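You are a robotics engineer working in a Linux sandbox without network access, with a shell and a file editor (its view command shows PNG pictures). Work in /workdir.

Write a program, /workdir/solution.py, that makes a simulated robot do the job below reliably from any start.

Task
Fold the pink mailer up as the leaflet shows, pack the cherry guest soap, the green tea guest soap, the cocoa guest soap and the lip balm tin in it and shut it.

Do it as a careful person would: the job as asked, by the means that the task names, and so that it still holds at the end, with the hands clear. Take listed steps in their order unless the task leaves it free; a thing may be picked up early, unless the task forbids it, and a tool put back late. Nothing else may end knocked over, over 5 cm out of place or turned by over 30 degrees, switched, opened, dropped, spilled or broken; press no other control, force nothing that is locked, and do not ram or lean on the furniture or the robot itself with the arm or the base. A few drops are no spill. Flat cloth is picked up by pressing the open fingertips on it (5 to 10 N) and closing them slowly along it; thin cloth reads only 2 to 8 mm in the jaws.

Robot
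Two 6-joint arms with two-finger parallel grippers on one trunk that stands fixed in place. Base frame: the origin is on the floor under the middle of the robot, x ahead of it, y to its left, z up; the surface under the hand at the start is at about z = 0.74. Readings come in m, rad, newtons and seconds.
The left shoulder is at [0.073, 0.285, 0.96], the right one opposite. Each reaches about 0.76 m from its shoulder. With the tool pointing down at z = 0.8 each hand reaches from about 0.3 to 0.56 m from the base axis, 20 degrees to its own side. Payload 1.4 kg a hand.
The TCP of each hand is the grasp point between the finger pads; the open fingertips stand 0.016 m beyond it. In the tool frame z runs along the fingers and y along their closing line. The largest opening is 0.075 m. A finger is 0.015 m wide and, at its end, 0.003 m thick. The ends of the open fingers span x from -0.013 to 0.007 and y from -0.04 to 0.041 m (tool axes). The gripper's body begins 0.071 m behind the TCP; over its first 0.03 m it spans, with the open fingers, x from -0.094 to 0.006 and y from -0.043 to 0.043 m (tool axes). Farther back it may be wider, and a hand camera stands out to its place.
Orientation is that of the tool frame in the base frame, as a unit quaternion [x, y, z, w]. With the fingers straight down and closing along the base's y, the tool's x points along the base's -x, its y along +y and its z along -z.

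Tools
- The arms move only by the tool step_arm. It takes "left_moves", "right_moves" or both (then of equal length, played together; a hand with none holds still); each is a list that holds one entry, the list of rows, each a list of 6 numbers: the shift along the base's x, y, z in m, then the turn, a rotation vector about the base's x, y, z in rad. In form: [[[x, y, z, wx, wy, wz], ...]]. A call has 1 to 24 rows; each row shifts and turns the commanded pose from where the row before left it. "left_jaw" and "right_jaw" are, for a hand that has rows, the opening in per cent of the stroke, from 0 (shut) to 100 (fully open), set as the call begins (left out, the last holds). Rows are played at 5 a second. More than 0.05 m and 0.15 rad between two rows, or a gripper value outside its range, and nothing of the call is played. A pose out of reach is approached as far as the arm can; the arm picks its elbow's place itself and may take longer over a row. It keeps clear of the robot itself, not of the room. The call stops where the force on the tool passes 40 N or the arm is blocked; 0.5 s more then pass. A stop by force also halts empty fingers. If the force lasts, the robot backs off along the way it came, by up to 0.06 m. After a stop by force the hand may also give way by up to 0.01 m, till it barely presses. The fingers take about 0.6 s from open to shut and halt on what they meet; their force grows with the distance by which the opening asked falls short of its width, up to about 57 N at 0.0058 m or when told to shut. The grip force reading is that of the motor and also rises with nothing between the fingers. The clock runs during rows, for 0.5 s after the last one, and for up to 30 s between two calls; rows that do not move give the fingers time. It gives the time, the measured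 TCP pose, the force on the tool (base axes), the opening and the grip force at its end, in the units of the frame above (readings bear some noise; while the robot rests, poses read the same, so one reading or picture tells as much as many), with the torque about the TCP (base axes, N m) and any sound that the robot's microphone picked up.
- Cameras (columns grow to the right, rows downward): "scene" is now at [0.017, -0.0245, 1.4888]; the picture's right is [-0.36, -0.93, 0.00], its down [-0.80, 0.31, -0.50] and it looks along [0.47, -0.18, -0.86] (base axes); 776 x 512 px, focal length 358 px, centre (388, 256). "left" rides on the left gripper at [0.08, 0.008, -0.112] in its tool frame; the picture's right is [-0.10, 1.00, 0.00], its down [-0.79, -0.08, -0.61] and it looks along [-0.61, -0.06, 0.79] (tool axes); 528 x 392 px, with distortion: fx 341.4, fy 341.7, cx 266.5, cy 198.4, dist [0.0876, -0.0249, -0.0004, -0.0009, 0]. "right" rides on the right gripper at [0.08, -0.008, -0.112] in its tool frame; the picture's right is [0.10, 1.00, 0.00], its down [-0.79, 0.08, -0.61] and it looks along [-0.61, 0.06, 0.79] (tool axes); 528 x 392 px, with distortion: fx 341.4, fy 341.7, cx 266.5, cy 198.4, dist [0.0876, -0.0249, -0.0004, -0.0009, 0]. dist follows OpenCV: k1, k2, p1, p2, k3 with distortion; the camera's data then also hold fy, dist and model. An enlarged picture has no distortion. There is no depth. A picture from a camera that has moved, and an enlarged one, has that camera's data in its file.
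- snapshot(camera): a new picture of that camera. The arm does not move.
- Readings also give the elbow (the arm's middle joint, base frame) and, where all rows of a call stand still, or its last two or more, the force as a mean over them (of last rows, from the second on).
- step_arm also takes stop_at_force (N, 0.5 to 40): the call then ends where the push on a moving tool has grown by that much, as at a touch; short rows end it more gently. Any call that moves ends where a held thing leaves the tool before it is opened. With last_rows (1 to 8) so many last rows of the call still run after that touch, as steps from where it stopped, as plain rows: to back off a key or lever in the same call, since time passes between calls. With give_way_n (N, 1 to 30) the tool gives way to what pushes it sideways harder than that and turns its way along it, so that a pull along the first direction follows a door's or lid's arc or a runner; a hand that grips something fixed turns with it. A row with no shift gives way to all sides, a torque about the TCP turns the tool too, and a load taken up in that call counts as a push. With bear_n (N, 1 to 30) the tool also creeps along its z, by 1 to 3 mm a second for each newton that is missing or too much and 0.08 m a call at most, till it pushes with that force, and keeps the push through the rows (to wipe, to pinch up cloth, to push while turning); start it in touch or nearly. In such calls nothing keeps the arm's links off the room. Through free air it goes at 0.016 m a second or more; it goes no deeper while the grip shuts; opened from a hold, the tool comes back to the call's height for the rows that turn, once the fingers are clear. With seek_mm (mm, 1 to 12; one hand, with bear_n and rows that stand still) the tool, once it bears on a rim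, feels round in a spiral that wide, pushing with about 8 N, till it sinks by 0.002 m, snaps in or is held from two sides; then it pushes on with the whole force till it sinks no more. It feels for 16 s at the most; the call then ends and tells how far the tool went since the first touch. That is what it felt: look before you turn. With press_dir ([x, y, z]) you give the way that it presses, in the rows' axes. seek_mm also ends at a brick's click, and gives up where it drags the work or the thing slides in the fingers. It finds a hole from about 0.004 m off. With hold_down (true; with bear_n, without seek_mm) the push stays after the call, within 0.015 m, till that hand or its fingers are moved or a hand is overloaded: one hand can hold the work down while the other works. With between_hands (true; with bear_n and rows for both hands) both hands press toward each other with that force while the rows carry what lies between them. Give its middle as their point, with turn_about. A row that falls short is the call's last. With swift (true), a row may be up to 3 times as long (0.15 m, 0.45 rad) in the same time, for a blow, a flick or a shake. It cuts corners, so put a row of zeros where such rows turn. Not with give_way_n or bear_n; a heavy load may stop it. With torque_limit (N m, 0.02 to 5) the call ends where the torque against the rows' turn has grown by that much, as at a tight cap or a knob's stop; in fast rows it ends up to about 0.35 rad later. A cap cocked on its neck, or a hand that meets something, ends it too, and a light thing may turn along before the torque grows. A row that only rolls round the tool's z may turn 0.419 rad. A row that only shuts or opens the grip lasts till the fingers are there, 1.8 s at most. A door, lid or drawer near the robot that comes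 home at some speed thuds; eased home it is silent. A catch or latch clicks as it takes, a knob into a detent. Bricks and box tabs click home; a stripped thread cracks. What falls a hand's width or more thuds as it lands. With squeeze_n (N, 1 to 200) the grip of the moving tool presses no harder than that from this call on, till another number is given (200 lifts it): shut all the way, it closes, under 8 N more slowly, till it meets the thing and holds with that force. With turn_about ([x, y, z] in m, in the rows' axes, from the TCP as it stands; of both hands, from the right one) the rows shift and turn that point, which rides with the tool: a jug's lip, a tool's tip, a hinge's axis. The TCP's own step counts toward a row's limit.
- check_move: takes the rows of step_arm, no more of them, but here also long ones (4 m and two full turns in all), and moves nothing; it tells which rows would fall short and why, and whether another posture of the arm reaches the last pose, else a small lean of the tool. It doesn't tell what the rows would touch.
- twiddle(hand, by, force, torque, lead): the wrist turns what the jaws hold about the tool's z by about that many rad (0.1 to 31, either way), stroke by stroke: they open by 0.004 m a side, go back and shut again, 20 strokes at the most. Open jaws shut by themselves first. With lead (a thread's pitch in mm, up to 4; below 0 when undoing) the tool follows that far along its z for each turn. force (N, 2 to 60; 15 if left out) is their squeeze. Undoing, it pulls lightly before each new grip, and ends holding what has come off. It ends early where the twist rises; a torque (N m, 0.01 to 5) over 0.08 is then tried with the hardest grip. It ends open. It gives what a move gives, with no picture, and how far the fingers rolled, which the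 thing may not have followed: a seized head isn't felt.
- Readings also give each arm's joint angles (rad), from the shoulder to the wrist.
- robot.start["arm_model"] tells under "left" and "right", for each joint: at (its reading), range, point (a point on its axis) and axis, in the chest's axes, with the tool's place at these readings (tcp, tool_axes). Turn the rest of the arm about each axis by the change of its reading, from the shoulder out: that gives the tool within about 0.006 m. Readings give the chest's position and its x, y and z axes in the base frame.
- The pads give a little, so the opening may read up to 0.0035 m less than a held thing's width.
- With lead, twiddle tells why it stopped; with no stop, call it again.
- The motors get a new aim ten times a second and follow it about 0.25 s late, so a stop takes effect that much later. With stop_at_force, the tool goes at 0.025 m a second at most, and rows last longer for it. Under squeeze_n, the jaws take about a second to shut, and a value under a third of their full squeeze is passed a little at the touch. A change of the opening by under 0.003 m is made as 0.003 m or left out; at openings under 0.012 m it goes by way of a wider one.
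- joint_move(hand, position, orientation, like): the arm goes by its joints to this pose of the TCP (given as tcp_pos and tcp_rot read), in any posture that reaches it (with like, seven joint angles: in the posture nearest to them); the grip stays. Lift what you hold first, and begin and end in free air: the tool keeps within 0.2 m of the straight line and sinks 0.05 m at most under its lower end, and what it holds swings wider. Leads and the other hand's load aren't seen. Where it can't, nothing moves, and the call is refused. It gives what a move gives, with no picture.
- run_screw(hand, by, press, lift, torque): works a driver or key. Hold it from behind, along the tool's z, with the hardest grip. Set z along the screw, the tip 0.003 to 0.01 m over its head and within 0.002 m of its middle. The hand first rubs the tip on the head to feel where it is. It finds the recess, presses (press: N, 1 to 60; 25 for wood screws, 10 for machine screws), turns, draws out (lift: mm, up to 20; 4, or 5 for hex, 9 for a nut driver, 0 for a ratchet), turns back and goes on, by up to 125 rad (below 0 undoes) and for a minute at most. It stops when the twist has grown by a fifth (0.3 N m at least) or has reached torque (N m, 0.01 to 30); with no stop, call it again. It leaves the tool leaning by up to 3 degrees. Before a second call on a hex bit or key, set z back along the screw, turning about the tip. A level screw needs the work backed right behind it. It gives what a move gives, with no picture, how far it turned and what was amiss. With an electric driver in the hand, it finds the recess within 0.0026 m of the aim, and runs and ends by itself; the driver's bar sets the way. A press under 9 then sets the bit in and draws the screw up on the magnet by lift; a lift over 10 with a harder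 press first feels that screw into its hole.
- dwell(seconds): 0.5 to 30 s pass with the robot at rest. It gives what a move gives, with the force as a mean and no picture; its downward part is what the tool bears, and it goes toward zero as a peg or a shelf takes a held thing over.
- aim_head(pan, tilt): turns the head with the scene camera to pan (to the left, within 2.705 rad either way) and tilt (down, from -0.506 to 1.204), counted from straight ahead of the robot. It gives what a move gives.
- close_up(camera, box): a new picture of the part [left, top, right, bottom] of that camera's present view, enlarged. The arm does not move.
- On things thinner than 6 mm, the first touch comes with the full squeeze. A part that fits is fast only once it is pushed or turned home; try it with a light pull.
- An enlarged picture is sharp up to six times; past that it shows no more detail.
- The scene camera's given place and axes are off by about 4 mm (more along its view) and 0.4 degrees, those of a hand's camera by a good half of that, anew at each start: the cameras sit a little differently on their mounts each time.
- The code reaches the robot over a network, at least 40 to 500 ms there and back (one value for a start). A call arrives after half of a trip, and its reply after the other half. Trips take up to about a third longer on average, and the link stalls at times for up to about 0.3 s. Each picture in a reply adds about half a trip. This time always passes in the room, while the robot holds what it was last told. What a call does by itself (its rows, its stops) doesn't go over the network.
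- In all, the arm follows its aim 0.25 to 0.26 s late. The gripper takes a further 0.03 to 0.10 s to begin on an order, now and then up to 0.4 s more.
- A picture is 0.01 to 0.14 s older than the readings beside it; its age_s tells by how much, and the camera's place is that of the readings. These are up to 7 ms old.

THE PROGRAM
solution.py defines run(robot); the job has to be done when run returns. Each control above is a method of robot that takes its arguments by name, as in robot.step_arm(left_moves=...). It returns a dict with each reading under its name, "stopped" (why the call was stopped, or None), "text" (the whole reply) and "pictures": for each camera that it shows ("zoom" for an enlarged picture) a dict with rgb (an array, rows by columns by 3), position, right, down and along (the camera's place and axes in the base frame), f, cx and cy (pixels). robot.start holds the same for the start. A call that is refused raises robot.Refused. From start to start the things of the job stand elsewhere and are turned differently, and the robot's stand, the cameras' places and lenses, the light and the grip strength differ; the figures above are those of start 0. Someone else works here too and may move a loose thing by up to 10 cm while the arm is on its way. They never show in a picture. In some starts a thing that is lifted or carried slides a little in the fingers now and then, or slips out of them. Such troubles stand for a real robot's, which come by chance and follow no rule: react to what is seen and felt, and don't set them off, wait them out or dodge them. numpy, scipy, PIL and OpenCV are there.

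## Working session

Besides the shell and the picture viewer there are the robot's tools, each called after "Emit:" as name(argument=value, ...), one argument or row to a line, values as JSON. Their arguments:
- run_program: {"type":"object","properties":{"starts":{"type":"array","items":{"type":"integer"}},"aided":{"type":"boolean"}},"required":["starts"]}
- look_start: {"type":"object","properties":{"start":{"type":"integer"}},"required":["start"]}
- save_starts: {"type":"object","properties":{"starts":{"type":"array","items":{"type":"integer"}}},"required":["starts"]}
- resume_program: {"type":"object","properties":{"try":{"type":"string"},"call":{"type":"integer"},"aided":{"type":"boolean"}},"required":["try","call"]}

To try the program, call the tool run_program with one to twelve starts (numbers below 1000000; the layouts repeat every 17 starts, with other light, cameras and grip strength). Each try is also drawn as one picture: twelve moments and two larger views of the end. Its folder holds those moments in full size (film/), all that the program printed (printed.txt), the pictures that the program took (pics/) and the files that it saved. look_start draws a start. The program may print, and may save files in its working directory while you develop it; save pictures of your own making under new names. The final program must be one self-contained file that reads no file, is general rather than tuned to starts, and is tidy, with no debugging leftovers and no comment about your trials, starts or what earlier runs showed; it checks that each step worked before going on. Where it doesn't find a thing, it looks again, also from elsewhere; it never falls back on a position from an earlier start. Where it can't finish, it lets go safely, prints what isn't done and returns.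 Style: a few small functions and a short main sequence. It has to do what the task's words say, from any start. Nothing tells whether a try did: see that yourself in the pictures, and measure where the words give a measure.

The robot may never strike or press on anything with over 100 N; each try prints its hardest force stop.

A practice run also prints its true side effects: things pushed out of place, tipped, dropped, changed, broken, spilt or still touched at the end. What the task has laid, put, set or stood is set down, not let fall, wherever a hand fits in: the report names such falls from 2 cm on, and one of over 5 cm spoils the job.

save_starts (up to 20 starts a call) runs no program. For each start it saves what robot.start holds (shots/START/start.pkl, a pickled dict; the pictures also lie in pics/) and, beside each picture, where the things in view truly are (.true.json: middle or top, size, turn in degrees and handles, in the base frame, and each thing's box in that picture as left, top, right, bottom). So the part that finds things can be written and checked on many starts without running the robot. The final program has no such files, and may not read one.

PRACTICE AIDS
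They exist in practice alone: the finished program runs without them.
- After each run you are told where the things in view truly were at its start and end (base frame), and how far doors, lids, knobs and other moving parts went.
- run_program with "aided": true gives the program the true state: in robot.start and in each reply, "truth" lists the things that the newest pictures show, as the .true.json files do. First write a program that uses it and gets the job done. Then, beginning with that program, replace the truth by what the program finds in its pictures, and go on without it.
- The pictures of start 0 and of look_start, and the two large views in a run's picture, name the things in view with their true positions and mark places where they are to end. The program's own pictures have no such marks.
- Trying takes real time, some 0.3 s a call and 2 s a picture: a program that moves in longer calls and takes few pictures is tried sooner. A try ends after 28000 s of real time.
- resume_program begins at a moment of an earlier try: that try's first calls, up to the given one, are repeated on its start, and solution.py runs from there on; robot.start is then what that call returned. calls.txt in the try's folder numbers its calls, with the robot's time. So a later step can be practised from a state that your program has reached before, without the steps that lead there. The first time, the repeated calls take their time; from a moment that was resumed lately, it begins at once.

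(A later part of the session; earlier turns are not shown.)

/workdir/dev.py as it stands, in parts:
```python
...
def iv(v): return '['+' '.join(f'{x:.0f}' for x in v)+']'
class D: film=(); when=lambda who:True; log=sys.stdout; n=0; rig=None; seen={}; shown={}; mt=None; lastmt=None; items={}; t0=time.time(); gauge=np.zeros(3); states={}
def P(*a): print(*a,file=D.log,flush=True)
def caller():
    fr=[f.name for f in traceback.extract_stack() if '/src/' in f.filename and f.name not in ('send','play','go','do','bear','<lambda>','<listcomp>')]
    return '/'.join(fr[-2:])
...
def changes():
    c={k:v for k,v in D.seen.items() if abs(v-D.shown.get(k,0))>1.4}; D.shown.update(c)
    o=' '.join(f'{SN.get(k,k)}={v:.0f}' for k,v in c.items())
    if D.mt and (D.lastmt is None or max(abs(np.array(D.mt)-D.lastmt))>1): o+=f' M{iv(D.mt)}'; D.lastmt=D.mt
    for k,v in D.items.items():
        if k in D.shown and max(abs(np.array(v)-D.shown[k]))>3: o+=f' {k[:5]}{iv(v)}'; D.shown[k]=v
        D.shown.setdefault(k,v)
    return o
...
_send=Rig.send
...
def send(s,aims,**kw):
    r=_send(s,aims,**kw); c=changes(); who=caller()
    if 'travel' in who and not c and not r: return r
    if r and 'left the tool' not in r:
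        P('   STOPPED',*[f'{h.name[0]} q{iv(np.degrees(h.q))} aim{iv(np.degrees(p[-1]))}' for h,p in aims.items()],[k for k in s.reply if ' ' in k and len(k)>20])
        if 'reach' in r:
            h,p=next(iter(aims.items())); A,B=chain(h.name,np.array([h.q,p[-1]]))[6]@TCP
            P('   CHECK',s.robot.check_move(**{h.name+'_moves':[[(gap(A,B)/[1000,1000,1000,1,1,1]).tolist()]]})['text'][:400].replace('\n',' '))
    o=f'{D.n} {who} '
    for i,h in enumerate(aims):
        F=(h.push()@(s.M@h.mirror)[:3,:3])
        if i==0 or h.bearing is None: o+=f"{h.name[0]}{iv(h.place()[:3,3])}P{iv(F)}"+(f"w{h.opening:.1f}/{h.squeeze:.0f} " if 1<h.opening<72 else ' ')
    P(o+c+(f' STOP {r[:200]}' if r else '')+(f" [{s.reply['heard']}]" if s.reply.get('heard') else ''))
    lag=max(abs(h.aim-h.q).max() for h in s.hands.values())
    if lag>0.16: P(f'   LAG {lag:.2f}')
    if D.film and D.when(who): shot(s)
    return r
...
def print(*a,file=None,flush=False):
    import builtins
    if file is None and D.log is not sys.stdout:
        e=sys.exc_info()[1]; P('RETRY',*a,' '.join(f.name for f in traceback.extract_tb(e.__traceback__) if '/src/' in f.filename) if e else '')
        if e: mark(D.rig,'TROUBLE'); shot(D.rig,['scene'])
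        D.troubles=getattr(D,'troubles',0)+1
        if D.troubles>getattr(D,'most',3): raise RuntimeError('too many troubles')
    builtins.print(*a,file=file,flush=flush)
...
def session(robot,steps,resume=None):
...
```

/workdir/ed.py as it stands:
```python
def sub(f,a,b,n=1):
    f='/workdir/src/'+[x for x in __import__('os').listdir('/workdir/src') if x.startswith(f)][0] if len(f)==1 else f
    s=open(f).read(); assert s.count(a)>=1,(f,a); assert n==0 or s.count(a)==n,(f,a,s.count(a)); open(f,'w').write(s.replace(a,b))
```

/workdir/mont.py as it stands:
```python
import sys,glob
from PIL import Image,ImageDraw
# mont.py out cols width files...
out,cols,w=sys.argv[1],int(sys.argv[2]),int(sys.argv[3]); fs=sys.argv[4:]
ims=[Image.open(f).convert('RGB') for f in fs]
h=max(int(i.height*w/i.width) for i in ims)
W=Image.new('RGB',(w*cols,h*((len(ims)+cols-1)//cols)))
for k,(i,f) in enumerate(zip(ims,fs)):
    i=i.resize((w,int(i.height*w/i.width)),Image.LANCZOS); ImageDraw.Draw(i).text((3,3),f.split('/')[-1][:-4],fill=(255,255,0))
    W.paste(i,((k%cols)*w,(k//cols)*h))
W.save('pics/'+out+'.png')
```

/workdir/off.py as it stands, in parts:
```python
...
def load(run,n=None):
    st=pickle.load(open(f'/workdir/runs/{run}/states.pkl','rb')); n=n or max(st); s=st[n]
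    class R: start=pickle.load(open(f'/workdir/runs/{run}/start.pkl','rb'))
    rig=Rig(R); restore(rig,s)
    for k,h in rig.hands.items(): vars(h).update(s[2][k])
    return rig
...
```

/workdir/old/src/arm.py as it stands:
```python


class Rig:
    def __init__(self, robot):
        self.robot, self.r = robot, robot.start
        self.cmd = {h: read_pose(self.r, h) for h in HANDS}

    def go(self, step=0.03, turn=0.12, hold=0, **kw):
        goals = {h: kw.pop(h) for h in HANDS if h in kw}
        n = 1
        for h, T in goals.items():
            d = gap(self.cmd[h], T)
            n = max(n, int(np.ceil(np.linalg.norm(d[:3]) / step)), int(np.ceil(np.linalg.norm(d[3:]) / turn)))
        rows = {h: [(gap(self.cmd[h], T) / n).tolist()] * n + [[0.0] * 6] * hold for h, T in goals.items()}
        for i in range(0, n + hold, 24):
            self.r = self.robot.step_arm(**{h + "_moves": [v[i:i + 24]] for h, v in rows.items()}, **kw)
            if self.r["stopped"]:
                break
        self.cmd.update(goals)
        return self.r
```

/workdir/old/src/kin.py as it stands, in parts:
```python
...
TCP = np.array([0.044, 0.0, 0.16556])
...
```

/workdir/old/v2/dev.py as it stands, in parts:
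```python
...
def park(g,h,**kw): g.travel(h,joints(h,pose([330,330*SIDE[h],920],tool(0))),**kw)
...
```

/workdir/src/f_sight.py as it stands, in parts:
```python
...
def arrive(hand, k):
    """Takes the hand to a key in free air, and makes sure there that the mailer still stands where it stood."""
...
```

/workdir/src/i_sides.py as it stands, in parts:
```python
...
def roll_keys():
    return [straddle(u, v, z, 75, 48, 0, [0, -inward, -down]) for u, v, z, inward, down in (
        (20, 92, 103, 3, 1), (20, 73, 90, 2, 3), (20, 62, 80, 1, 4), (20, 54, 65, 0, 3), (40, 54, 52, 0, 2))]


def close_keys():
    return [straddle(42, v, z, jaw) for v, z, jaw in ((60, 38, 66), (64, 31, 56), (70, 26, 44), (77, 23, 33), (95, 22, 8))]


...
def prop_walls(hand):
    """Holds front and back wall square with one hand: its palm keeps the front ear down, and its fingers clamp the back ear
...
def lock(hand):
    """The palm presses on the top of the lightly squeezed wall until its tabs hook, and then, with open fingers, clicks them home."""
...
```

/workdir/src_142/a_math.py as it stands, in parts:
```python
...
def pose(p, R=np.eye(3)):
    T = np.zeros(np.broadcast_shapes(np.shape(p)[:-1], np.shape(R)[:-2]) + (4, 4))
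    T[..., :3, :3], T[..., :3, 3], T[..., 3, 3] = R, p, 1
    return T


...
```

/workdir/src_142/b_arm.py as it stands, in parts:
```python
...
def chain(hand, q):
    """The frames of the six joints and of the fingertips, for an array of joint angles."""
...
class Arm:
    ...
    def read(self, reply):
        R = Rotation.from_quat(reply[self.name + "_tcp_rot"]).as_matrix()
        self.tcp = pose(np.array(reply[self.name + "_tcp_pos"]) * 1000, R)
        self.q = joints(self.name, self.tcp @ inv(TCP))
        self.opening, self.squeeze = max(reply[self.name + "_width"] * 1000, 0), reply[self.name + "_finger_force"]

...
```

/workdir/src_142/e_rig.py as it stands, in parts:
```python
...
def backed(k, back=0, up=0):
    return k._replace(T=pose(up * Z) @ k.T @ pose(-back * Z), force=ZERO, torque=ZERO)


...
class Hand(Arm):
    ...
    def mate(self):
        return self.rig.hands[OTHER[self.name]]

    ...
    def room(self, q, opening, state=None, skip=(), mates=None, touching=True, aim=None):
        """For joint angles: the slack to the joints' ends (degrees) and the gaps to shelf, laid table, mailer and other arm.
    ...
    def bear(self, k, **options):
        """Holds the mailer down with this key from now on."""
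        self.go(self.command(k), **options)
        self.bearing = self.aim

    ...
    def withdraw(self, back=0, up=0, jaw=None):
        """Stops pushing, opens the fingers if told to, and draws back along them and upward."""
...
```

```bash
cd /workdir; for s in 14 3 16; do echo "# $s"; awk '/=== .* raise_flap/{f=1} f{print} /=== .* lock/{if(f)exit}' runs/146_start$s/log.txt | grep -v '^   \(sweep\|choose\)' | tail -19 | sed 's/fold_side.//' | cut -c1-120; done; grep -n "order\[\|sampl\[" runs/146_start*/log.txt | cut -c6-170
```

```text
# 14
210 raise_flap l[-9 172 31]P[0 -3 -2] lo=26 lt=12 li=11
211 raise_flap l[-10 147 36]P[-0 -2 0] lo=40 lt=8 li=7
212 raise_flap l[-7 131 45]P[0 -2 1] lo=59 lt=-1 li=-1
213 raise_flap l[2 105 45]P[0 -1 1] lfe=90 lo=89
214 raise_flap l[9 110 92]P[-4 2 6] lo=87 lt=4 li=4
215 raise_flap l[12 147 96]P[1 -0 -1] lo=89 lt=6 li=5
217 track  267/0.77 moved [-1 -1 0] err [ 1.6 -0.4 -0.3] lo87(89) 
=== 217 roll_over left t=318 real=997
218 roll_over l[14 128 101]P[-0 -2 1] lo=90 lt=14 li=11
219 roll_over l[14 112 87]P[-0 -1 -1] lt=50
220 roll_over l[12 102 73]P[0 -0 -2] lt=76
221 roll_over l[11 93 54]P[-1 1 -1] lt=95 li=15
222 roll_over l[29 90 43]P[2 1 -3] li=25
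223 roll_over l[44 87 43]P[2 1 -4]w66.1/0 
224 roll_over l[44 94 33]P[1 2 -2]w56.1/1 li=42
225 roll_over l[44 94 26]P[-0 2 -2]w44.2/1 li=54
226 roll_over l[43 94 23]P[-0 2 -2]w33.3/0 li=62
227 roll_over l[44 100 24]P[0 0 -2]w8.7/33 lt=72 li=108
=== 227 lock left t=331 real=1045
# 3
230 raise_flap l[-11 149 44]P[1 -4 -1] li=4 lt=4 lo=45
231 raise_flap l[-9 134 43]P[1 -4 -1] li=1 lt=1 lo=56
232 raise_flap l[-3 111 42]P[1 -4 -2] lo=81
233 raise_flap l[10 111 91]P[-4 2 6] li=4 lfe=89 lt=4 lo=86
234 raise_flap l[12 148 94]P[-0 0 1] li=6 lt=6 lo=88
236 track  231/0.88 moved [2 -1 -1] err [ 0.5 -0.1  0.1] lo91(88) 
=== 236 roll_over left t=340 real=1006
237 roll_over l[13 126 102]P[-0 -1 1] li=12 lfe=90 lt=15 lo=90
238 roll_over l[14 109 87]P[-0 -0 -0] lfe=93 lt=51
239 roll_over l[18 104 79]P[-2 0 -0] li=15 lfe=95 lt=63
240 roll_over l[15 92 59]P[-1 1 -1] li=43 lt=64
241 roll_over l[26 91 42]P[1 1 -3] li=66 lfe=94 lt=59
242 roll_over l[40 89 36]P[2 1 -2]w65.8/0 li=75 lfe=89 lt=58 lo=88
243 roll_over l[42 90 32]P[2 2 -2]w55.9/0 li=83 lt=56
244 roll_over l[43 91 30]P[1 2 -2]w44.1/1 li=91 lt=53
245 roll_over l[44 91 29]P[0 0 0]w32.1/4 li=102 lt=50 STOP stopped in row 1 (left hand): the held thing left the tool; t
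246 roll_over l[45 92 26]P[2 2 -4]w31.5/1 li=104
247 roll_over l[46 101 25]P[2 -0 -4]w8.4/43 li=123 lt=56 lo=90 M[413 -148 0 0]
=== 247 lock left t=356 real=1070
# 16
211 raise_flap l[-8 170 35]P[-0 -3 -1] lt=11 li=10 lo=29
212 raise_flap l[-9 147 41]P[-0 -2 -1] lt=5 li=5 lo=45
213 raise_flap l[-5 133 46]P[1 -4 -0] lt=-1 li=-1 lo=60
214 raise_flap l[2 107 45]P[-0 -1 1] lfe=90 lo=90
215 raise_flap l[9 108 91]P[-3 2 5] lt=4 li=4
216 raise_flap l[10 147 94]P[0 0 -0] lt=6 li=5
218 track  194/0.89 moved [-3 -0 1] err [-1.1  0.3  0.2] lo87(90) 
=== 218 roll_over left t=361 real=1130
219 roll_over l[16 129 101]P[-1 -2 1] lt=14 li=11
220 roll_over l[15 113 88]P[-0 -1 -2] lt=48
221 roll_over l[14 104 76]P[0 -1 -4] lfe=92 lt=62 li=23
222 roll_over l[10 95 54]P[-0 1 -3] lfe=90 lt=69 li=48 lo=88
223 roll_over l[27 93 41]P[2 1 -4] lfe=89 lt=67 li=61 lo=87
224 roll_over l[41 88 39]P[3 1 -3]w66.0/0 lt=65 li=64
225 roll_over l[42 92 31]P[2 1 -2]w56.2/0 lt=70 li=71
226 roll_over l[44 94 27]P[2 1 -3]w44.3/0 li=80 lo=88
227 roll_over l[44 93 25]P[1 1 -3]w33.4/0 li=86
228 roll_over l[45 102 24]P[2 -1 -4]w9.4/7 li=111 lo=90 rfe=91
=== 228 lock left t=376 real=1184
146_start12/log.txt:201:249 park/travel l[-34 283 162]P[-13 9 -58]w2.5/57 F=-46 B=97 lt=14 L=61 rfe=-0 lw=13 T=-0 M[386 197 78 154] cherr[208 314 753 51 7] green[297
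146_start16/log.txt:136:205 arrive/travel l[-12 253 61]P[-0 -0 1]  order[360 224 744 -64 0]
146_start4/log.txt:127:196 arrive/travel l[-30 262 72]P[-0 1 2]  order[380 269 744 214 0]
146_start6/log.txt:158:224 arrive/travel l[-19 257 54]P[1 -2 -2]  order[481 141 744 4 0]
146_start8/log.txt:148:225 arrive/travel l[-11 255 60]P[1 -3 -1]  M[369 -92 -3 0] order[264 236 744 -42 0]
```

```bash
cd /workdir; python3 mont.py m 3 560 runs/146_start{6,16,8,12,4,13}/ground.png
```

```text
(no output)
```

View /workdir/pics/m.png

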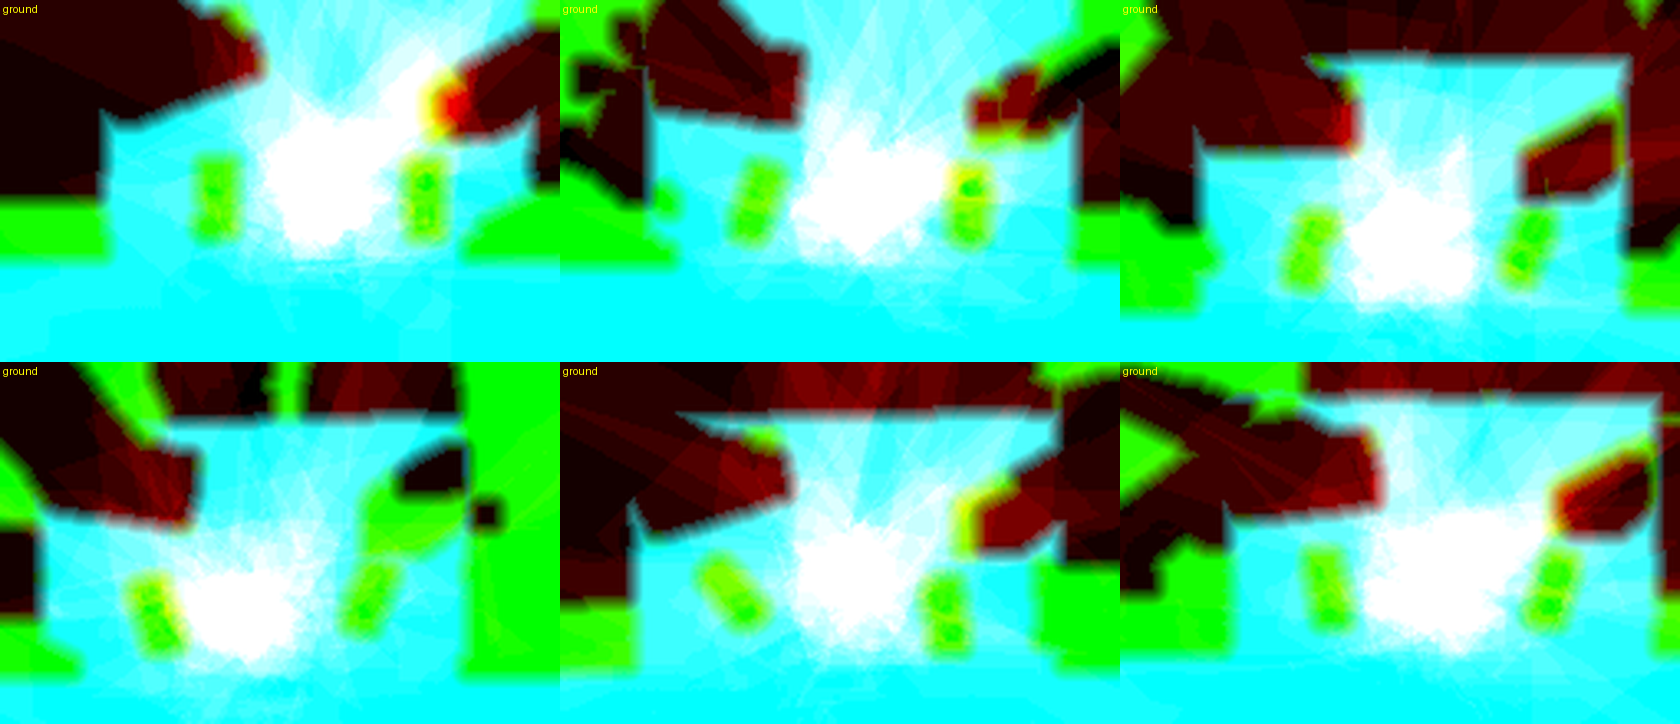

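```bash
cd /workdir; cat > t.py <<'E'
exec(open('/workdir/dev.py').read())
for run_ in sys.argv[1:]:
    S=pickle.load(open(f'runs/{run_}/states.pkl','rb')); print('#',run_)
    for n,st in S.items():
        if 60<n<260: print(n,*[f"{h[0]} q{iv(np.degrees(v['q']))} lag{np.degrees(v['aim']-v['q'])} {v['held']}" for h,v in st[2].items() if h=='left'])
E
python3 t.py 146_start6 146_start8; sed -n 130,140p runs/146_start6/calls.txt | cut -c1-260
```

```text
# 146_start6
82 l q[40 57 66 30 -2 -7] lag[ 0.2 -0.8 -1.4  1.1 -0.  -0. ] None
99 l q[55 34 97 5 1 -57] lag[ 0.3  0.2  0.5 -2.8  0.7  0. ] front
105 l q[60 43 114 -21 6 -56] lag[ 0.4  1.6  1.1  3.7 -1.2  1.4] front
116 l q[51 39 126 -33 -11 -73] lag[ 0.7  1.4  0.   3.5 -0.6 -0.7] front
142 l q[47 39 120 -22 -16 -76] lag[0.2 1.2 1.7 6.6 0.4 1.8] front
144 l q[41 68 41 68 -28 -79] lag[-1.2 -0.2  1.9 -0.7  0.4  0.4] front
149 l q[53 50 78 32 -17 -34] lag[0.9 2.8 3.5 4.2 1.1 1.6] front
155 l q[53 49 79 32 -16 -34] lag[0.7 3.1 3.1 4.6 0.8 1.7] front
165 l q[54 49 79 31 -16 -34] lag[0.6 3.3 2.6 4.9 0.5 1.6] front
196 l q[26 32 80 54 -42 93] lag[ 0.1  1.3 -4.7  5.1  1.  -1.3] None
202 l q[28 36 72 55 -42 97] lag[ 0.2  3.9 -7.1  6.   0.9 -1.7] None
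213 l q[22 37 112 -7 -40 55] lag[ 0.5 -1.4 -1.   3.3  1.1 -0.7] None
223 l q[32 20 101 29 -33 86] lag[ 0.   0.6 -2.2  3.5  1.  -0.7] None
237 l q[39 34 102 4 11 25] lag[ 0.7 -0.1 -1.6  1.   2.2 -0.4] None
247 l q[46 52 87 -3 19 21] lag[-1.9  4.2 -0.4 -8.2  6.5  3.5] None
252 l q[44 50 90 -6 14 23] lag[ 0.4  0.3 -0.6  0.7  1.  -0.3] None
259 l q[-13 6 107 69 -3 8] lag[-0.8 -0.5  0.4  0.3 -0.1 -1.2] None
# 146_start8
85 l q[42 53 71 40 -8 -83] lag[-0.1 -0.6 -0.8  0.5  0.3 -0.1] None
102 l q[55 18 123 -7 -4 -71] lag[-0.1 -0.   0.3 -2.4  0.3 -0.1] front
108 l q[59 30 140 -40 -1 -70] lag[ 0.5  1.7  0.8  4.5 -0.3  1.3] front
120 l q[40 28 148 -41 -23 -93] lag[0.8 1.3 0.  2.7 0.6 0.7] front
146 l q[37 25 141 -24 -29 -100] lag[0.1 2.  1.9 8.2 2.3 2.2] front
148 l q[40 48 78 57 -23 -101] lag[-0.2  0.   1.4 -1.4  0.6  0.6] front
154 l q[59 31 110 15 -10 -37] lag[ 0.2  3.   2.4  6.3 -1.1  2.7] front
160 l q[59 30 110 14 -10 -37] lag[ 0.3  3.1  2.3  6.5 -1.1  2.6] front
170 l q[59 30 110 15 -10 -37] lag[ 0.4  3.1  2.3  6.5 -1.   2.7] front
201 l q[35 18 89 57 -24 95] lag[ 0.4 -0.4  0.3 -0.5  0.4  0.8] None
207 l q[33 24 82 60 -24 93] lag[-0.   0.8 -1.1  0.5 -0.1  0.1] None
214 l q[39 5 139 -4 -12 -21] lag[-0.1 -0.7  0.3  0.7 -0.2 -0. ] None
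224 l q[25 19 97 51 -34 86] lag[ 0.5 -0.8 -0.1 -0.5 -0.7  0.7] None
238 l q[47 13 129 -3 29 35] lag[ 0.3 -0.6  0.5 -0.1  0.2  0.1] None
248 l q[54 36 119 -16 39 34] lag[-2.1  2.6  1.2  2.5  1.7  2.6] None
253 l q[54 36 118 -17 40 32] lag[ 0.   0.  -0.1  0.1  0.1  0.1] None
130 176.5 s step_arm
131 177.7 s step_arm
132 179.1 s step_arm
133 180.6 s step_arm
134 186.1 s step_arm
135 188.7 s step_arm
136 191.6 s step_arm
137 193.5 s step_arm
138 194.5 s step_arm
139 196.2 s step_arm
140 197.4 s step_arm
```

```bash
cd /workdir; awk '/=== .* prop_walls/{f=1} f{print} /=== .* TROUBLE/{exit}' runs/146_start8/log.txt | grep -v '^   \(sweep\|choose\|LAG\)' | sed 's/fold_side.//' | tail -42| cut -c1-130
```

```text
211 track  262/0.87 moved [-1 1 1] err [-0.5 -1.2  0.5]  
212 fold_ear/push_round l[-48 66 28]P[0 -5 -5] lfe=156
213 fold_ear/push_round l[-48 66 28]P[0 -5 -5] 
214 fold_ear/push_round l[-48 148 90]P[-2 1 3] lfe=89
=== 214 fold_ear left t=300 real=948
218 track  285/0.86 moved [1 -1 -1] err [-0.5 -1.  -0.1]  
219 fold_ear/push_round l[47 68 25]P[3 -4 -2] lbe=162
220 fold_ear/push_round l[47 67 25]P[3 -4 -2] 
221 fold_ear/push_round l[31 147 81]P[-0 1 2] lbe=93
224 track  387/0.85 moved [-2 0 1] err [-1.2 -1.8  0.5] lfe90(89) lbe92(93) 
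=== 224 raise_flap left t=317 real=1002
225 arrive/travel l[-11 255 60]P[1 -3 -1]  M[369 -92 -3 0] order[264 236 744 -42 0]
227 track  354/0.80 moved [1 1 -0] err [ 0.3 -1.   0.4]  
228 raise_flap r[39 103 19]P[-1 -0 -1]w2.3/53 ro=12 M[369 -94 -2 12]
229 raise_flap l[-9 199 35]P[1 -4 -3] 
230 raise_flap/press_down r[37 99 18]P[-4 1 -3]w2.3/52 lo=19 ro=1 lt=8 li=7 M[369 -92 -2 1]
231 raise_flap l[-9 172 32]P[1 -5 -4] lo=23 lt=18 li=13
232 raise_flap l[-10 150 38]P[1 -5 -2] lo=42 lt=8 li=5
233 raise_flap l[-7 132 46]P[1 -4 -1] lo=60 lt=3 li=0
234 raise_flap l[4 108 48]P[2 -5 -3] lo=90
235 raise_flap l[12 112 95]P[-6 3 8] lo=84 lt=8 li=5
236 raise_flap l[13 148 97]P[-1 0 2] lo=87
238 track  247/0.72 moved [-0 -0 -0] err [ 0.1 -0.5  0.4] lo91(87) lt3(9) 
=== 238 roll_over left t=332 real=1066
239 roll_over l[17 127 100]P[-3 -1 4] lo=92 lt=16 lfe=94 li=11 lbe=104
240 roll_over l[16 112 88]P[-2 -1 0] lt=45 lfe=98 li=15 lbe=106
241 roll_over l[20 104 81]P[-2 -0 -1] lt=54 lfe=101 li=22
242 roll_over l[16 90 61]P[-3 1 -1] lt=38 lfe=97 li=68 lbe=104
243 roll_over l[31 85 48]P[0 2 -4] lo=90 lt=33 lfe=92 li=84 lbe=93
244 roll_over l[41 82 38]P[1 3 -2]w66.1/2 lo=88 lt=30 lfe=89 li=91
245 roll_over l[41 85 34]P[2 4 -2]w56.6/6 lt=20 rfe=88 li=105 M[369 -89 -3 0]
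246 roll_over l[41 87 32]P[5 4 -5]w54.7/48 lt=14 li=113 M[369 -87 -3 0]
247 roll_over l[41 89 31]P[8 3 -9]w54.0/44 li=114
248 roll_over l[42 89 31]P[10 1 -11]w52.8/49 lo=90 lt=12 li=117
=== 248 lock left t=346 real=1118
249 lock/squeeze_wall l[43 87 33]P[1 -0 -2]w52.1/46 lt=10 li=119 rbe=87
250 lock/squeeze_wall l[44 88 33]P[0 -0 -0]w52.1/45 li=121 M[370 -85 -4 0]
251 lock/squeeze_wall l[44 88 32]P[-0 -0 -0]w51.7/43 lt=8
252 lock/squeeze_wall l[44 88 32]P[0 -0 -0]w51.7/42 li=122
253 lock/squeeze_wall l[44 89 32]P[-0 0 0]w51.3/42 
RETRY Trouble: the left wall does not close. attempt fold_box lock squeeze_wall require
=== 253 TROUBLE t=355 real=1161
```

```bash
cd /workdir; awk '/=== .* raise_front_wall/{c++} c>=2{print} /=== .* TROUBLE/{exit}' runs/146_start12/log.txt | grep -v '^   \(choose\|LAG\)' | sed 's/fold_side.//' | head -52| cut -c1-150
```

```text
=== 143 raise_front_wall left t=235 real=527
144 stand_walls/raise_front_wall l[-66 39 42]P[-1 0 -3]w2.5/57 F=90 M[432 24 -43 0]
145 stand_walls/raise_front_wall l[-64 40 42]P[1 -0 -4]w2.5/57 
=== 145 hold_box left t=240 real=548
   place r [419 25 -40] -> [359 -5 2] 15.5 [33 66 11 99] [44 90 19 99] rim 25
146 hold_box/shift l[-91 -65 42]P[-2 -1 -1]w2.5/57 F=86 B=69 L=-1 M[383 4 0 0]
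147 hold_box/press_down l[-54 42 40]P[-2 1 -9]w2.5/57 
150 track  155/0.66 moved [15 13 -1] err [-2.4 -1.2 -0.3] B68(69) 
=== 150 fold_ear right t=247 real=600
   sweep r 20>-80 20>-80 20>-80 20>-60 30>-80 40>-80 50>-80 50>-80 50>-80 50>-80 50>-80 50>-80 [34 58 35 9 65]
154 track  150/0.64 moved [1 1 0] err [-1.3 -0.5  0.1]  
155 fold_ear/push_round r[-43 64 24]P[0 -3 -2] 
156 fold_ear/push_round r[-43 63 24]P[0 -3 -2] 
157 fold_ear/push_round r[-40 147 80]P[-0 3 2] 
=== 157 fold_ear right t=266 real=682
   sweep r 60>-80 60>-80 60>-80 60>-80 60>-80 60>-80 60>-80 60>-80 50>-60 50>-60 50>-60 50>-60 [30 104 26 12 86]
161 track  155/0.65 moved [0 -1 0] err [-1.2 -1.9  0.4] rfe87(-0) 
162 fold_ear/push_round r[59 64 34]P[2 -2 -2] rbe=159 B=62
163 fold_ear/push_round r[59 64 34]P[2 -2 -2] 
164 fold_ear/push_round r[31 155 76]P[-1 2 2] rbe=92
167 track  296/0.75 moved [0 2 -1] err [-0.8  0.4 -0.5] rbe92(92) rfe91(91) rfe=91
=== 167 prop_walls right t=286 real=773
171 track  133/0.60 moved [1 -1 1] err [ 0.4 -0.4  0.4]  
172 stand_walls/prop_walls r[41 97 34]P[2 -0 -1]w50.4/0 
173 stand_walls/prop_walls r[38 100 23]P[2 -0 -1]w50.4/0 
174 stand_walls/prop_walls r[35 100 17]P[1 1 -9]w50.4/0 
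175 stand_walls/prop_walls r[37 103 16]P[-1 0 -6]w5.8/6 rbe=83
176 prop_walls/withdraw l[-67 29 42]P[-0 -0 -1]w2.5/57 
177 prop_walls/withdraw l[-67 28 42]P[-0 -0 -1]w29.5/0 
178 prop_walls/withdraw l[-67 28 42]P[-9 20 43]w29.5/0 
182 track  174/0.79 moved [-0 -0 -0] err [ 1.  -0.9  0.2] rbe92(84) B62(62) 
   sweep l 20>-60 30>-80 30>-100 30>-100 [16 249 15 7 99]
183 arrive/travel l[-65 28 42]P[0 0 0]w2.5/57 rbe=87 STOP stopped in row 1 (right hand): the held thing left the tool; the commanded pose is now the m
184 arrive/travel l[-60 32 50]P[-69 139 322]w2.5/56 ro=4 M[386 8 -1 4]
187 track  119/0.49 37/0.12 moved [6 1 -2] err [ 3.2 -4.  -0.8]  
188 prop_walls/stand_lid l[-65 13 48]P[-87 174 319]w5.8/57 rbe=94 F=81 M[396 -9 -7 3]
190 track FAIL 76/0.30 53/0.17 moved [0 0 0] err [-6.8 13.   5.2] B84(61) 
191 prop_walls/stand_lid l[-63 10 46]P[-89 157 297]w5.8/57  M[397 -11 -8 3]
193 track FAIL 59/0.24 41/0.13 moved [0 0 0] err [-7.8 15.   6.2] B84(61) 
194 prop_walls/stand_lid l[-63 10 46]P[-81 145 274]w5.8/56 
196 track FAIL 66/0.27 43/0.14 moved [0 0 0] err [-6.8 16.   6.2] B84(61) 
197 prop_walls/stand_lid l[-63 9 45]P[-72 134 250]w5.8/56  M[396 -13 -8 3]
199 track FAIL 62/0.25 44/0.14 moved [0 0 0] err [-6.8 17.   6.2] B84(60) 
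200 prop_walls/stand_lid l[-63 8 45]P[-64 123 226]w5.8/57 
202 track FAIL 66/0.28 45/0.15 moved [0 0 0] err [-6.8 18.   6.2] B84(60) 
203 prop_walls/stand_lid l[-63 8 45]P[-55 112 203]w5.8/57 
205 track FAIL 67/0.28 47/0.16 moved [0 0 0] err [-6.8 18.   6.2] B84(60) 
206 prop_walls/stand_lid l[-64 8 44]P[-47 100 179]w6.1/57  M[396 -15 -8 2]
207 stand_walls/prop_walls r[36 119 19]P[1 -2 -10]w6.1/8 rbe=96 ro=2
208 stand_walls/prop_walls l[-46 60 120]P[-27 127 156]w4.3/57 rbe=81 F=56 ro=8 B=80 M[406 37 -17 27]
209 view_from/travel l[-27 76 151]P[-22 85 118]w7.9/57 rbe=79 F=45 ro=5 rt=2 M[431 51 -25 32]
210 view_from/travel l[-27 76 161]P[-10 45 38]w8.3/57 F=43 ri=2 M[435 54 -25 33]
```

```bash
cd /workdir; awk '/=== .* TROUBLE/{c++} c==1{print}' runs/146_start6/log.txt | grep -v '^   \(sweep\|choose\|LAG\)' | sed 's/fold_side.//' | cut -c1-150 | head -34; grep -n "place r" runs/146_start12/log.txt; python3 - <<'E'
import pickle
s=pickle.load(open('/workdir/runs/146_start12/start.pkl','rb')); print([k for k in s])
E
```

```text
=== 252 TROUBLE t=356 real=1112
254 let_go/withdraw l[34 89 34]P[-2 1 2]w61.2/58 lfe=85 lo=74
255 let_go/withdraw l[32 92 30]P[-3 2 4]w62.6/8 li=70 lt=23 lo=70
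256 let_go/withdraw l[25 99 85]P[0 0 0]w61.2/0 li=61 lo=60 M[444 -163 -15 3] STOP stopped in row 4 (left hand): the held thing left the tool; the comm
257 let_go/withdraw l[31 94 97]P[-2 1 3]w61.2/0 lo=51 M[442 -162 -14 2]
258 park/travel l[-256 457 189]P[-0 0 -0]w61.2/0 B=85
259 clear_hands/press_down r[46 97 20]P[-4 1 -5]w2.0/59 
=== 259 take_stock t=365 real=1149
260 view_from/travel l[-76 131 207]P[-0 1 1]w61.2/0 li=50
262 track  287/0.54 283/0.55 295/0.56 266/0.46 265/0.47 260/0.45 moved [6 -1 0] err [-1.2 -3.5 -0.1] lfe83(85) li56(50) lt53(22) lo15(51) lbe89(89) rf
=== 262 hold_box right t=367 real=1167
   place l [453 -158 -13] -> [453 -158 -13] 2.3 [32 154 26 99] [29 102 10 99] rim 55
263 hold_box/press_down r[40 97 19]P[1 1 -11]w2.0/59 
266 track  305/0.60 moved [0 2 -0] err [ 0.1 -1.4 -0.1] li55(50) lt53(22) lo15(51) rbe81(88) 
267 hold_box/press_down r[40 99 17]P[-2 1 -6]w2.0/59 rbe=89 M[442 -161 -14 0]
268 arrive/travel l[21 126 104]P[1 -0 -0] lt=17 lo=39
270 track  217/0.59 223/0.60 moved [-1 -1 0] err [-0.8 -3.3  0.1] li55(50) lt53(17) lo16(39) rbe81(89) 
271 regain_flap l[36 95 89]P[6 -7 -8] li=56 lt=23 lo=65 M[446 -166 -17 0]
=== 271 roll_over left t=382 real=1213
272 roll_over l[-4 97 34]P[-1 0 1] lo=63 M[445 -164 -16 0]
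273 roll_over l[22 98 34]P[1 -0 -1] li=62 lt=26
274 roll_over l[46 92 42]P[3 -0 -2]w66.0/0 lo=70
275 roll_over l[46 94 40]P[4 -2 -4]w59.2/23 li=72 lt=17
276 roll_over l[46 94 39]P[7 -3 -8]w59.2/58 
277 roll_over l[46 99 36]P[11 -5 -13]w59.2/58 lt=23 lo=65
278 roll_over l[47 105 33]P[10 -5 -12]w59.2/57 li=74 lt=29 lo=58
=== 278 lock left t=392 real=1251
279 lock/squeeze_wall l[48 109 34]P[-0 -0 0]w59.2/57 
280 lock/squeeze_wall l[48 109 34]P[0 -0 -0]w58.8/57 
281 lock/squeeze_wall l[48 109 34]P[0 -0 -0]w58.8/57 
282 lock/squeeze_wall l[48 109 34]P[0 -0 -0]w58.8/56 
283 lock/squeeze_wall l[48 109 34]P[-0 0 0]w58.8/56 
RETRY Trouble: the left wall does not close. attempt fold_box lock squeeze_wall require
5:   place r [319 44 -42] -> [394 -46 -6] 18.5 [12 11 21 99] [19 210 15 99] rim 0
19:   place r [369 20 -38] -> [414 -55 -2] 19.0 [11 25 21 99] [6 228 15 99] rim 0
33:   place r [394 23 -34] -> [379 8 8] 14.7 [13 5 21 99] [35 190 5 99] rim 31
55:   place r [394 22 -34] -> [409 22 -34] 0.7 [26 167 44 99] [15 67 33 99] rim 49
91:   place r [419 25 -40] -> [359 -5 2] 15.5 [33 66 11 99] [44 90 19 99] rim 25
['stopped', 'text', 'clock', 'left_tcp_pos', 'left_tcp_rot', 'left_force', 'left_moment', 'left_width', 'left_finger_force', 'left_joint angles', 'left_elbow', 'right_tcp_pos', 'right_tcp_rot', 'right_force', 'right_moment', 'right_width', 'right_finger_force', 'right_joint angles', 'right_elbow', 'chest position', 'chest axes', 'truth', 'pictures', 'arm_model']
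```

```bash
cd /workdir; python3 - <<'E'
from ed import sub
sub('dev.py','''    o=f'{D.n} {who} '
''','''    odd=[l for l in s.reply['text'].split('\\n') if ('reach' in l or 'leant' in l or 'short' in l or 'itself' in l) and 'pink' not in l]
    if odd: P('   NOTE',' | '.join(odd)[:330])
    o=f'{D.n} {who} '
''')
sub('dev.py','''    r=_send(s,aims,**kw); c=changes(); who=caller()
    if 'travel' in who and not c and not r: return r''','''    r=_send(s,aims,**kw); c=changes(); who=caller()
    if 'travel' in who:
        for h in aims:
            if abs((h.aim-h.q)/FRICTION).max()>5: P('   OFF',h.name[0],np.degrees(h.aim-h.q))
        if not c and not r and 'reach' not in s.reply['text'] and 'leant' not in s.reply['text']: return r''')
E
cat > solution.py <<'E'
exec(open('/workdir/dev.py').read())
def unjam(rig):
    hand=rig.hands['left']
    for k in roll_keys(): hand.do(k, keep=0.6 * (k.T[2, 3] < 70), step=10)
    *keys, last = close_keys()
    for k in keys[:3]: hand.do(k, keep=1, jaw=k.jaw, step=8)
    P('unjam')
    hand.go(hand.q, jaw=hand.opening+4, rest=1)
    for dz in (8,16,22):
        k=keys[2]; hand.do(k._replace(T=pose(-(dz-8)*Z)@k.T,force=-3*Z), jaw=30, step=4, squeeze_n=7, rest=3)
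        if hand.opening<36: break
    hand.do(keys[3],jaw=33,step=8,squeeze_n=200)
    hand.do(last, keep=0.5, jaw=last.jaw, step=6, rest=4, squeeze_n=200)
    lock(hand)
def six(rig):
    hand=rig.hands['right']; prop_walls(hand)
    h=hand.mate
    P('lag',np.degrees(h.aim-h.q),np.degrees(hand.aim-hand.q))
    T=chain('left',h.aim)[6]@TCP
    r=rig.robot.joint_move(hand='left',position=(T[:3,3]/1000).tolist(),orientation=Rotation.from_matrix(T[:3,:3]).as_quat().tolist())
    P(r['text'][:600]); rig.reply=r
    for g in rig.hands.values(): g.read(r)
    P('lag',np.degrees(h.aim-h.q),np.degrees(hand.aim-hand.q),r['clock'])
    h.go(rest=2); P('lag',np.degrees(h.aim-h.q),np.degrees(hand.aim-hand.q))
    h.park(); P('lag',np.degrees(h.aim-h.q),np.degrees(hand.aim-hand.q))
def twelve(rig):
    hand=rig.hands['right']; mate=hand.mate
    arrive(hand, backed(PROP, up=70))
    hand.do(backed(PROP, up=10), step=20)
    hand.do(backed(PROP, up=4), keep=1, step=8)
    hand.bear(PROP._replace(force=-14 * Z), step=8, turn=0.05)
    hand.go(jaw=5.5, rest=3)
    mate.withdraw(jaw=30, back=55)
    P(rig.reply['text'][:1500])
    P('q',np.degrees(mate.q),np.degrees(mate.aim),np.degrees(hand.q),np.degrees(hand.aim),mate.room(mate.aim,30),mate.room(mate.q,30))
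    for d in np.r_[np.eye(3),-np.eye(3)]: P(d,rig.robot.check_move(left_moves=[[[*(d*.02).tolist(),0,0,0]]])['text'][:300])
def run(robot):
    t=robot.start['clock']
    if t>320: session(robot,unjam,('146_start8',238))
    elif t>270: session(robot,twelve,('146_start12',167))
    else: session(robot,six,('146_start6',165))
E
```

```text
(no output)
```

Emit:
resume_program(
  try="146_start6",
  call=165,
  aided=true,
)

```text
start 6: the program ran to its end; ended at 283 s after 37 calls; force stops 0; side effects: mailer right front ear is still touched; mailer right back ear is still touched; picture: runs/147_start6/film.png
truly, at the start (base frame, m): pink mailer middle [0.466, -0.187, 0.741], turned -92.0 degrees; cherry guest soap middle [0.435, 0.124, 0.757], turned -90.0 degrees; pink mailer inside top [0.47, -0.187, 0.743], turned -92.0 degrees; green tea guest soap middle [0.535, 0.124, 0.757], turned -90.0 degrees; cocoa guest soap middle [0.421, -0.5, 0.757], turned -90.0 degrees; lip balm tin middle [0.521, -0.5, 0.757], turned -90.0 degrees; pink mailer left front ear middle [0.377, -0.055, 0.741], turned to -0.0 degrees (shut 90.0, open 0.0); pink mailer left inner wall middle [0.474, 0.017, 0.741], turned to 0.0 degrees (shut 90.0, open 0.0); pink mailer left wall top middle [0.473, -0.017, 0.741], turned to 0.0 degrees (shut 90.0, open 0.0); pink mailer left outer wall middle [0.471, -0.052, 0.741], turned to 0.0 degrees (shut 90.0, open 0.0); pink mailer front wall middle [0.371, -0.183, 0.741], turned to 0.0 degrees (shut 90.0, open 0.0); order board middle [0.485, 0.124, 0.744], turned -90.0 degrees; pink mailer left back ear middle [0.565, -0.062, 0.741], turned to 0.0 degrees (shut 90.0, open 0.0); sample board middle [0.471,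 -0.5, 0.744], turned -90.0 degrees; pink mailer right front ear middle [0.367, -0.312, 0.741], turned to -0.0 degrees (shut 90.0, open 0.0); pink mailer right inner wall middle [0.458, -0.391, 0.741], turned to 0.0 degrees (shut 90.0, open 0.0)
truly, at the end (base frame, m): pink mailer middle [0.398, -0.148, 0.741], turned -91.0 degrees; cherry guest soap middle [0.431, 0.137, 0.757], turned -86.0 degrees; pink mailer inside top [0.402, -0.148, 0.743], turned -91.0 degrees; green tea guest soap middle [0.531, 0.143, 0.757], turned -87.0 degrees; cocoa guest soap middle [0.421, -0.5, 0.757], turned -90.0 degrees; lip balm tin middle [0.521, -0.5, 0.757], turned -90.0 degrees; pink mailer right back ear middle [0.433, -0.248, 0.773], turned to 90.4 degrees (shut 90.0, open 0.0); pink mailer right outer wall middle [0.396, -0.283, 0.742], turned to 0.2 degrees (shut 90.0, open 0.0); pink mailer right front ear middle [0.362, -0.246, 0.771], turned to 92.5 degrees (shut 90.0, open 0.0); pink mailer right wall top middle [0.396, -0.318, 0.742], turned to 0.1 degrees (shut 90.0, open 0.0); pink mailer back wall middle [0.463, -0.149, 0.773], turned to 88.0 degrees (shut 90.0, open 0.0); pink mailer right inner wall middle [0.395, -0.352, 0.742], turned to -0.0 degrees (shut 90.0, open 0.0); pink mailer right lid wing middle [0.463, -0.264, 0.868], turned to 1.3 degrees (shut 90.0, open 0.0); pink mailer front wall middle [0.334, -0.147, 0.773], turned to 91.0 degrees (shut 90.0, open 0.0); pink mailer lid middle [0.465, -0.149, 0.867], turned to 1.4 degrees (shut 90.0, open 0.0); pink mailer tuck flap middle [0.466, -0.149, 0.957], turned to -0.5 degrees (shut 90.0, open 0.0)
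truly, parts that move: pink mailer left front ear turns from 90 (shut) to 0 (open) degrees: -0 at the start, -0 to 0.1 on the way, 0.1 at the end; pink mailer left inner wall turns from 90 (shut) to 0 (open) degrees: 0 at the start, 0 to 0 on the way, -0 at the end; pink mailer left wall top turns from 90 (shut) to 0 (open) degrees: 0 at the start, 0 to 4.6 on the way, 0.6 at the end; pink mailer left outer wall turns from 90 (shut) to 0 (open) degrees: 0 at the start, 0 to 6.7 on the way, -0 at the end; pink mailer front wall turns from 90 (shut) to 0 (open) degrees: 0 at the start, 0 to 91.1 on the way, 91 at the end; pink mailer left back ear turns from 90 (shut) to 0 (open) degrees: 0 at the start, -1 to 0.5 on the way, -1 at the end; pink mailer right front ear turns from 90 (shut) to 0 (open) degrees: -0 at the start, -0 to 158.4 on the way, 92.5 at the end; pink mailer right inner wall turns from 90 (shut) to 0 (open) degrees: 0 at the start, 0 to 0 on the way, -0 at the end
```

Emit:
resume_program(
  try="146_start12",
  call=167,
  aided=true,
)

```text
start 12: the program ran to its end; ended at 306 s after 17 calls; force stops 0; side effects: mailer right front ear is still touched; mailer right back ear is still touched; picture: runs/148_start12/film.png
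truly, at the start (base frame, m): pink mailer middle [0.326, 0.039, 0.741], turned -133.0 degrees; cherry guest soap middle [0.286, 0.295, 0.757], turned -73.0 degrees; pink mailer inside top [0.329, 0.037, 0.743], turned -133.0 degrees; green tea guest soap middle [0.381, 0.325, 0.757], turned -73.0 degrees; cocoa guest soap middle [0.426, -0.349, 0.757], turned 67.0 degrees; lip balm tin middle [0.334, -0.31, 0.757], turned 67.0 degrees; pink mailer right back ear middle [0.308, -0.119, 0.741], turned to 0.0 degrees (shut 90.0, open 0.0); pink mailer right lid wing middle [0.388, -0.175, 0.741], turned to 0.0 degrees (shut 90.0, open 0.0); pink mailer front wall middle [0.256, 0.104, 0.741], turned to 0.0 degrees (shut 90.0, open 0.0); pink mailer right outer wall middle [0.235, -0.06, 0.741], turned to 0.0 degrees (shut 90.0, open 0.0); pink mailer left front ear middle [0.344, 0.198, 0.741], turned to -0.0 degrees (shut 90.0, open 0.0); pink mailer left outer wall middle [0.418, 0.139, 0.741], turned to 0.0 degrees (shut 90.0, open 0.0); pink mailer back wall middle [0.397, -0.025, 0.741], turned to -0.0 degrees (shut 90.0, open 0.0); pink mailer left wall top middle [0.441, 0.164, 0.741], turned to 0.0 degrees (shut 90.0, open 0.0); pink mailer lid middle [0.466, -0.089, 0.741], turned to 0.0 degrees (shut 90.0, open 0.0); pink mailer left inner wall middle [0.465, 0.19, 0.741], turned to 0.0 degrees (shut 90.0, open 0.0)
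truly, at the end (base frame, m): pink mailer middle [0.382, 0.004, 0.741], turned -90.0 degrees; cherry guest soap middle [0.286, 0.295, 0.757], turned -73.0 degrees; pink mailer inside top [0.386, 0.004, 0.743], turned -90.0 degrees; green tea guest soap middle [0.381, 0.325, 0.757], turned -73.0 degrees; cocoa guest soap middle [0.426, -0.349, 0.757], turned 67.0 degrees; lip balm tin middle [0.334, -0.31, 0.757], turned 67.0 degrees; pink mailer right back ear middle [0.436, -0.099, 0.782], turned to 83.7 degrees (shut 90.0, open 0.0); pink mailer front wall middle [0.316, 0.004, 0.773], turned to 86.7 degrees (shut 90.0, open 0.0); pink mailer right outer wall middle [0.383, -0.131, 0.742], turned to 0.0 degrees (shut 90.0, open 0.0); pink mailer right front ear middle [0.346, -0.096, 0.773], turned to 89.7 degrees (shut 90.0, open 0.0); pink mailer right wall top middle [0.383, -0.166, 0.742], turned to 0.3 degrees (shut 90.0, open 0.0); pink mailer left front ear middle [0.316, 0.132, 0.772], turned to -0.4 degrees (shut 90.0, open 0.0); pink mailer right inner wall middle [0.383, -0.2, 0.742], turned to 0.4 degrees (shut 90.0, open 0.0); pink mailer back wall middle [0.461, 0.005, 0.769], turned to 62.0 degrees (shut 90.0, open 0.0); pink mailer right lid wing middle [0.507, -0.111, 0.853], turned to 1.1 degrees (shut 90.0, open 0.0); pink mailer left outer wall middle [0.382, 0.139, 0.742], turned to -0.0 degrees (shut 90.0, open 0.0)
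truly, parts that move: pink mailer right back ear turns from 90 (shut) to 0 (open) degrees: 0 at the start, -5.7 to 158.9 on the way, 83.7 at the end; pink mailer right lid wing turns from 90 (shut) to 0 (open) degrees: 0 at the start, 0 to 3.3 on the way, 1.1 at the end; pink mailer front wall turns from 90 (shut) to 0 (open) degrees: 0 at the start, 0 to 89.7 on the way, 86.7 at the end; pink mailer right outer wall turns from 90 (shut) to 0 (open) degrees: 0 at the start, 0 to 1 on the way, 0 at the end; pink mailer left front ear turns from 90 (shut) to 0 (open) degrees: -0 at the start, -0.4 to -0 on the way, -0.4 at the end; pink mailer left outer wall turns from 90 (shut) to 0 (open) degrees: 0 at the start, 0 to 6.9 on the way, -0 at the end; pink mailer back wall turns from 90 (shut) to 0 (open) degrees: -0 at the start, -0 to 138.4 on the way, 62 at the end; pink mailer left wall top turns from 90 (shut) to 0 (open) degrees: 0 at the start, 0 to 4.4 on the way, 0.7 at the end
```

Emit:
resume_program(
  try="146_start8",
  call=238,
  aided=true,
)

```text
start 8: the program ran to its end; ended at 363 s after 19 calls; force stops 0; side effects: order board was pushed out of place; mailer right back ear is still touched; mailer left side is still touched; mailer left inner is still touched; picture: runs/149_start8/film.png
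truly, at the start (base frame, m): pink mailer middle [0.317, -0.068, 0.741], turned -85.0 degrees; cherry guest soap middle [0.292, 0.235, 0.757], turned -107.0 degrees; pink mailer inside top [0.321, -0.067, 0.743], turned -85.0 degrees; green tea guest soap middle [0.388, 0.206, 0.757], turned -107.0 degrees; cocoa guest soap middle [0.401, -0.453, 0.757], turned 67.0 degrees; lip balm tin middle [0.309, -0.414, 0.757], turned 67.0 degrees; pink mailer right inner wall middle [0.334, -0.271, 0.741], turned to 0.0 degrees (shut 90.0, open 0.0); pink mailer right wall top middle [0.331, -0.237, 0.741], turned to 0.0 degrees (shut 90.0, open 0.0); pink mailer left outer wall middle [0.306, 0.067, 0.741], turned to 0.0 degrees (shut 90.0, open 0.0); pink mailer right outer wall middle [0.329, -0.202, 0.741], turned to 0.0 degrees (shut 90.0, open 0.0); pink mailer left wall top middle [0.303, 0.102, 0.741], turned to 0.0 degrees (shut 90.0, open 0.0); pink mailer left front ear middle [0.212, 0.052, 0.741], turned to -0.0 degrees (shut 90.0, open 0.0); pink mailer right front ear middle [0.234, -0.204, 0.741], turned to -0.0 degrees (shut 90.0, open 0.0); pink mailer left inner wall middle [0.3, 0.136, 0.741], turned to 0.0 degrees (shut 90.0, open 0.0); pink mailer left back ear middle [0.4, 0.068, 0.741], turned to 0.0 degrees (shut 90.0, open 0.0); pink mailer right back ear middle [0.422, -0.188, 0.741], turned to 0.0 degrees (shut 90.0, open 0.0)
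truly, at the end (base frame, m): pink mailer middle [0.368, -0.084, 0.741], turned -93.0 degrees; cherry guest soap middle [0.227, 0.269, 0.757], turned -132.0 degrees; pink mailer inside top [0.372, -0.084, 0.743], turned -93.0 degrees; green tea guest soap middle [0.301, 0.202, 0.757], turned -132.0 degrees; cocoa guest soap middle [0.401, -0.453, 0.757], turned 67.0 degrees; lip balm tin middle [0.309, -0.414, 0.757], turned 67.0 degrees; pink mailer right back ear middle [0.401, -0.187, 0.774], turned to 86.9 degrees (shut 90.0, open 0.0); pink mailer left back ear middle [0.413, 0.012, 0.774], turned to 92.9 degrees (shut 90.0, open 0.0); pink mailer left inner wall middle [0.373, -0.004, 0.79], turned to 122.7 degrees (shut 90.0, open 0.0); pink mailer left outer wall middle [0.375, 0.019, 0.773], turned to 89.9 degrees (shut 90.0, open 0.0); pink mailer right outer wall middle [0.36, -0.218, 0.742], turned to 0.6 degrees (shut 90.0, open 0.0); pink mailer left wall top middle [0.374, 0.019, 0.808], turned to 10.6 degrees (shut 90.0, open 0.0); pink mailer right front ear middle [0.32, -0.182, 0.777], turned to 87.7 degrees (shut 90.0, open 0.0); pink mailer left front ear middle [0.332, 0.019, 0.777], turned to 89.5 degrees (shut 90.0, open 0.0); pink mailer right wall top middle [0.358, -0.253, 0.742], turned to 0.0 degrees (shut 90.0, open 0.0); pink mailer back wall middle [0.435, -0.088, 0.773], turned to 84.5 degrees (shut 90.0, open 0.0)
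truly, parts that move: pink mailer right inner wall turns from 90 (shut) to 0 (open) degrees: 0 at the start, 0 to 0 on the way, -0 at the end; pink mailer right wall top turns from 90 (shut) to 0 (open) degrees: 0 at the start, 0 to 0.1 on the way, 0 at the end; pink mailer left outer wall turns from 90 (shut) to 0 (open) degrees: 0 at the start, 0 to 91.7 on the way, 89.9 at the end; pink mailer right outer wall turns from 90 (shut) to 0 (open) degrees: 0 at the start, 0 to 11.9 on the way, 0.6 at the end; pink mailer left wall top turns from 90 (shut) to 0 (open) degrees: 0 at the start, 0 to 53.7 on the way, 10.6 at the end; pink mailer left front ear turns from 90 (shut) to 0 (open) degrees: -0 at the start, -0 to 155.5 on the way, 89.5 at the end; pink mailer right front ear turns from 90 (shut) to 0 (open) degrees: -0 at the start, -0 to 154.7 on the way, 87.7 at the end; pink mailer left inner wall turns from 90 (shut) to 0 (open) degrees: 0 at the start, 0 to 122.7 on the way, 122.7 at the end
```

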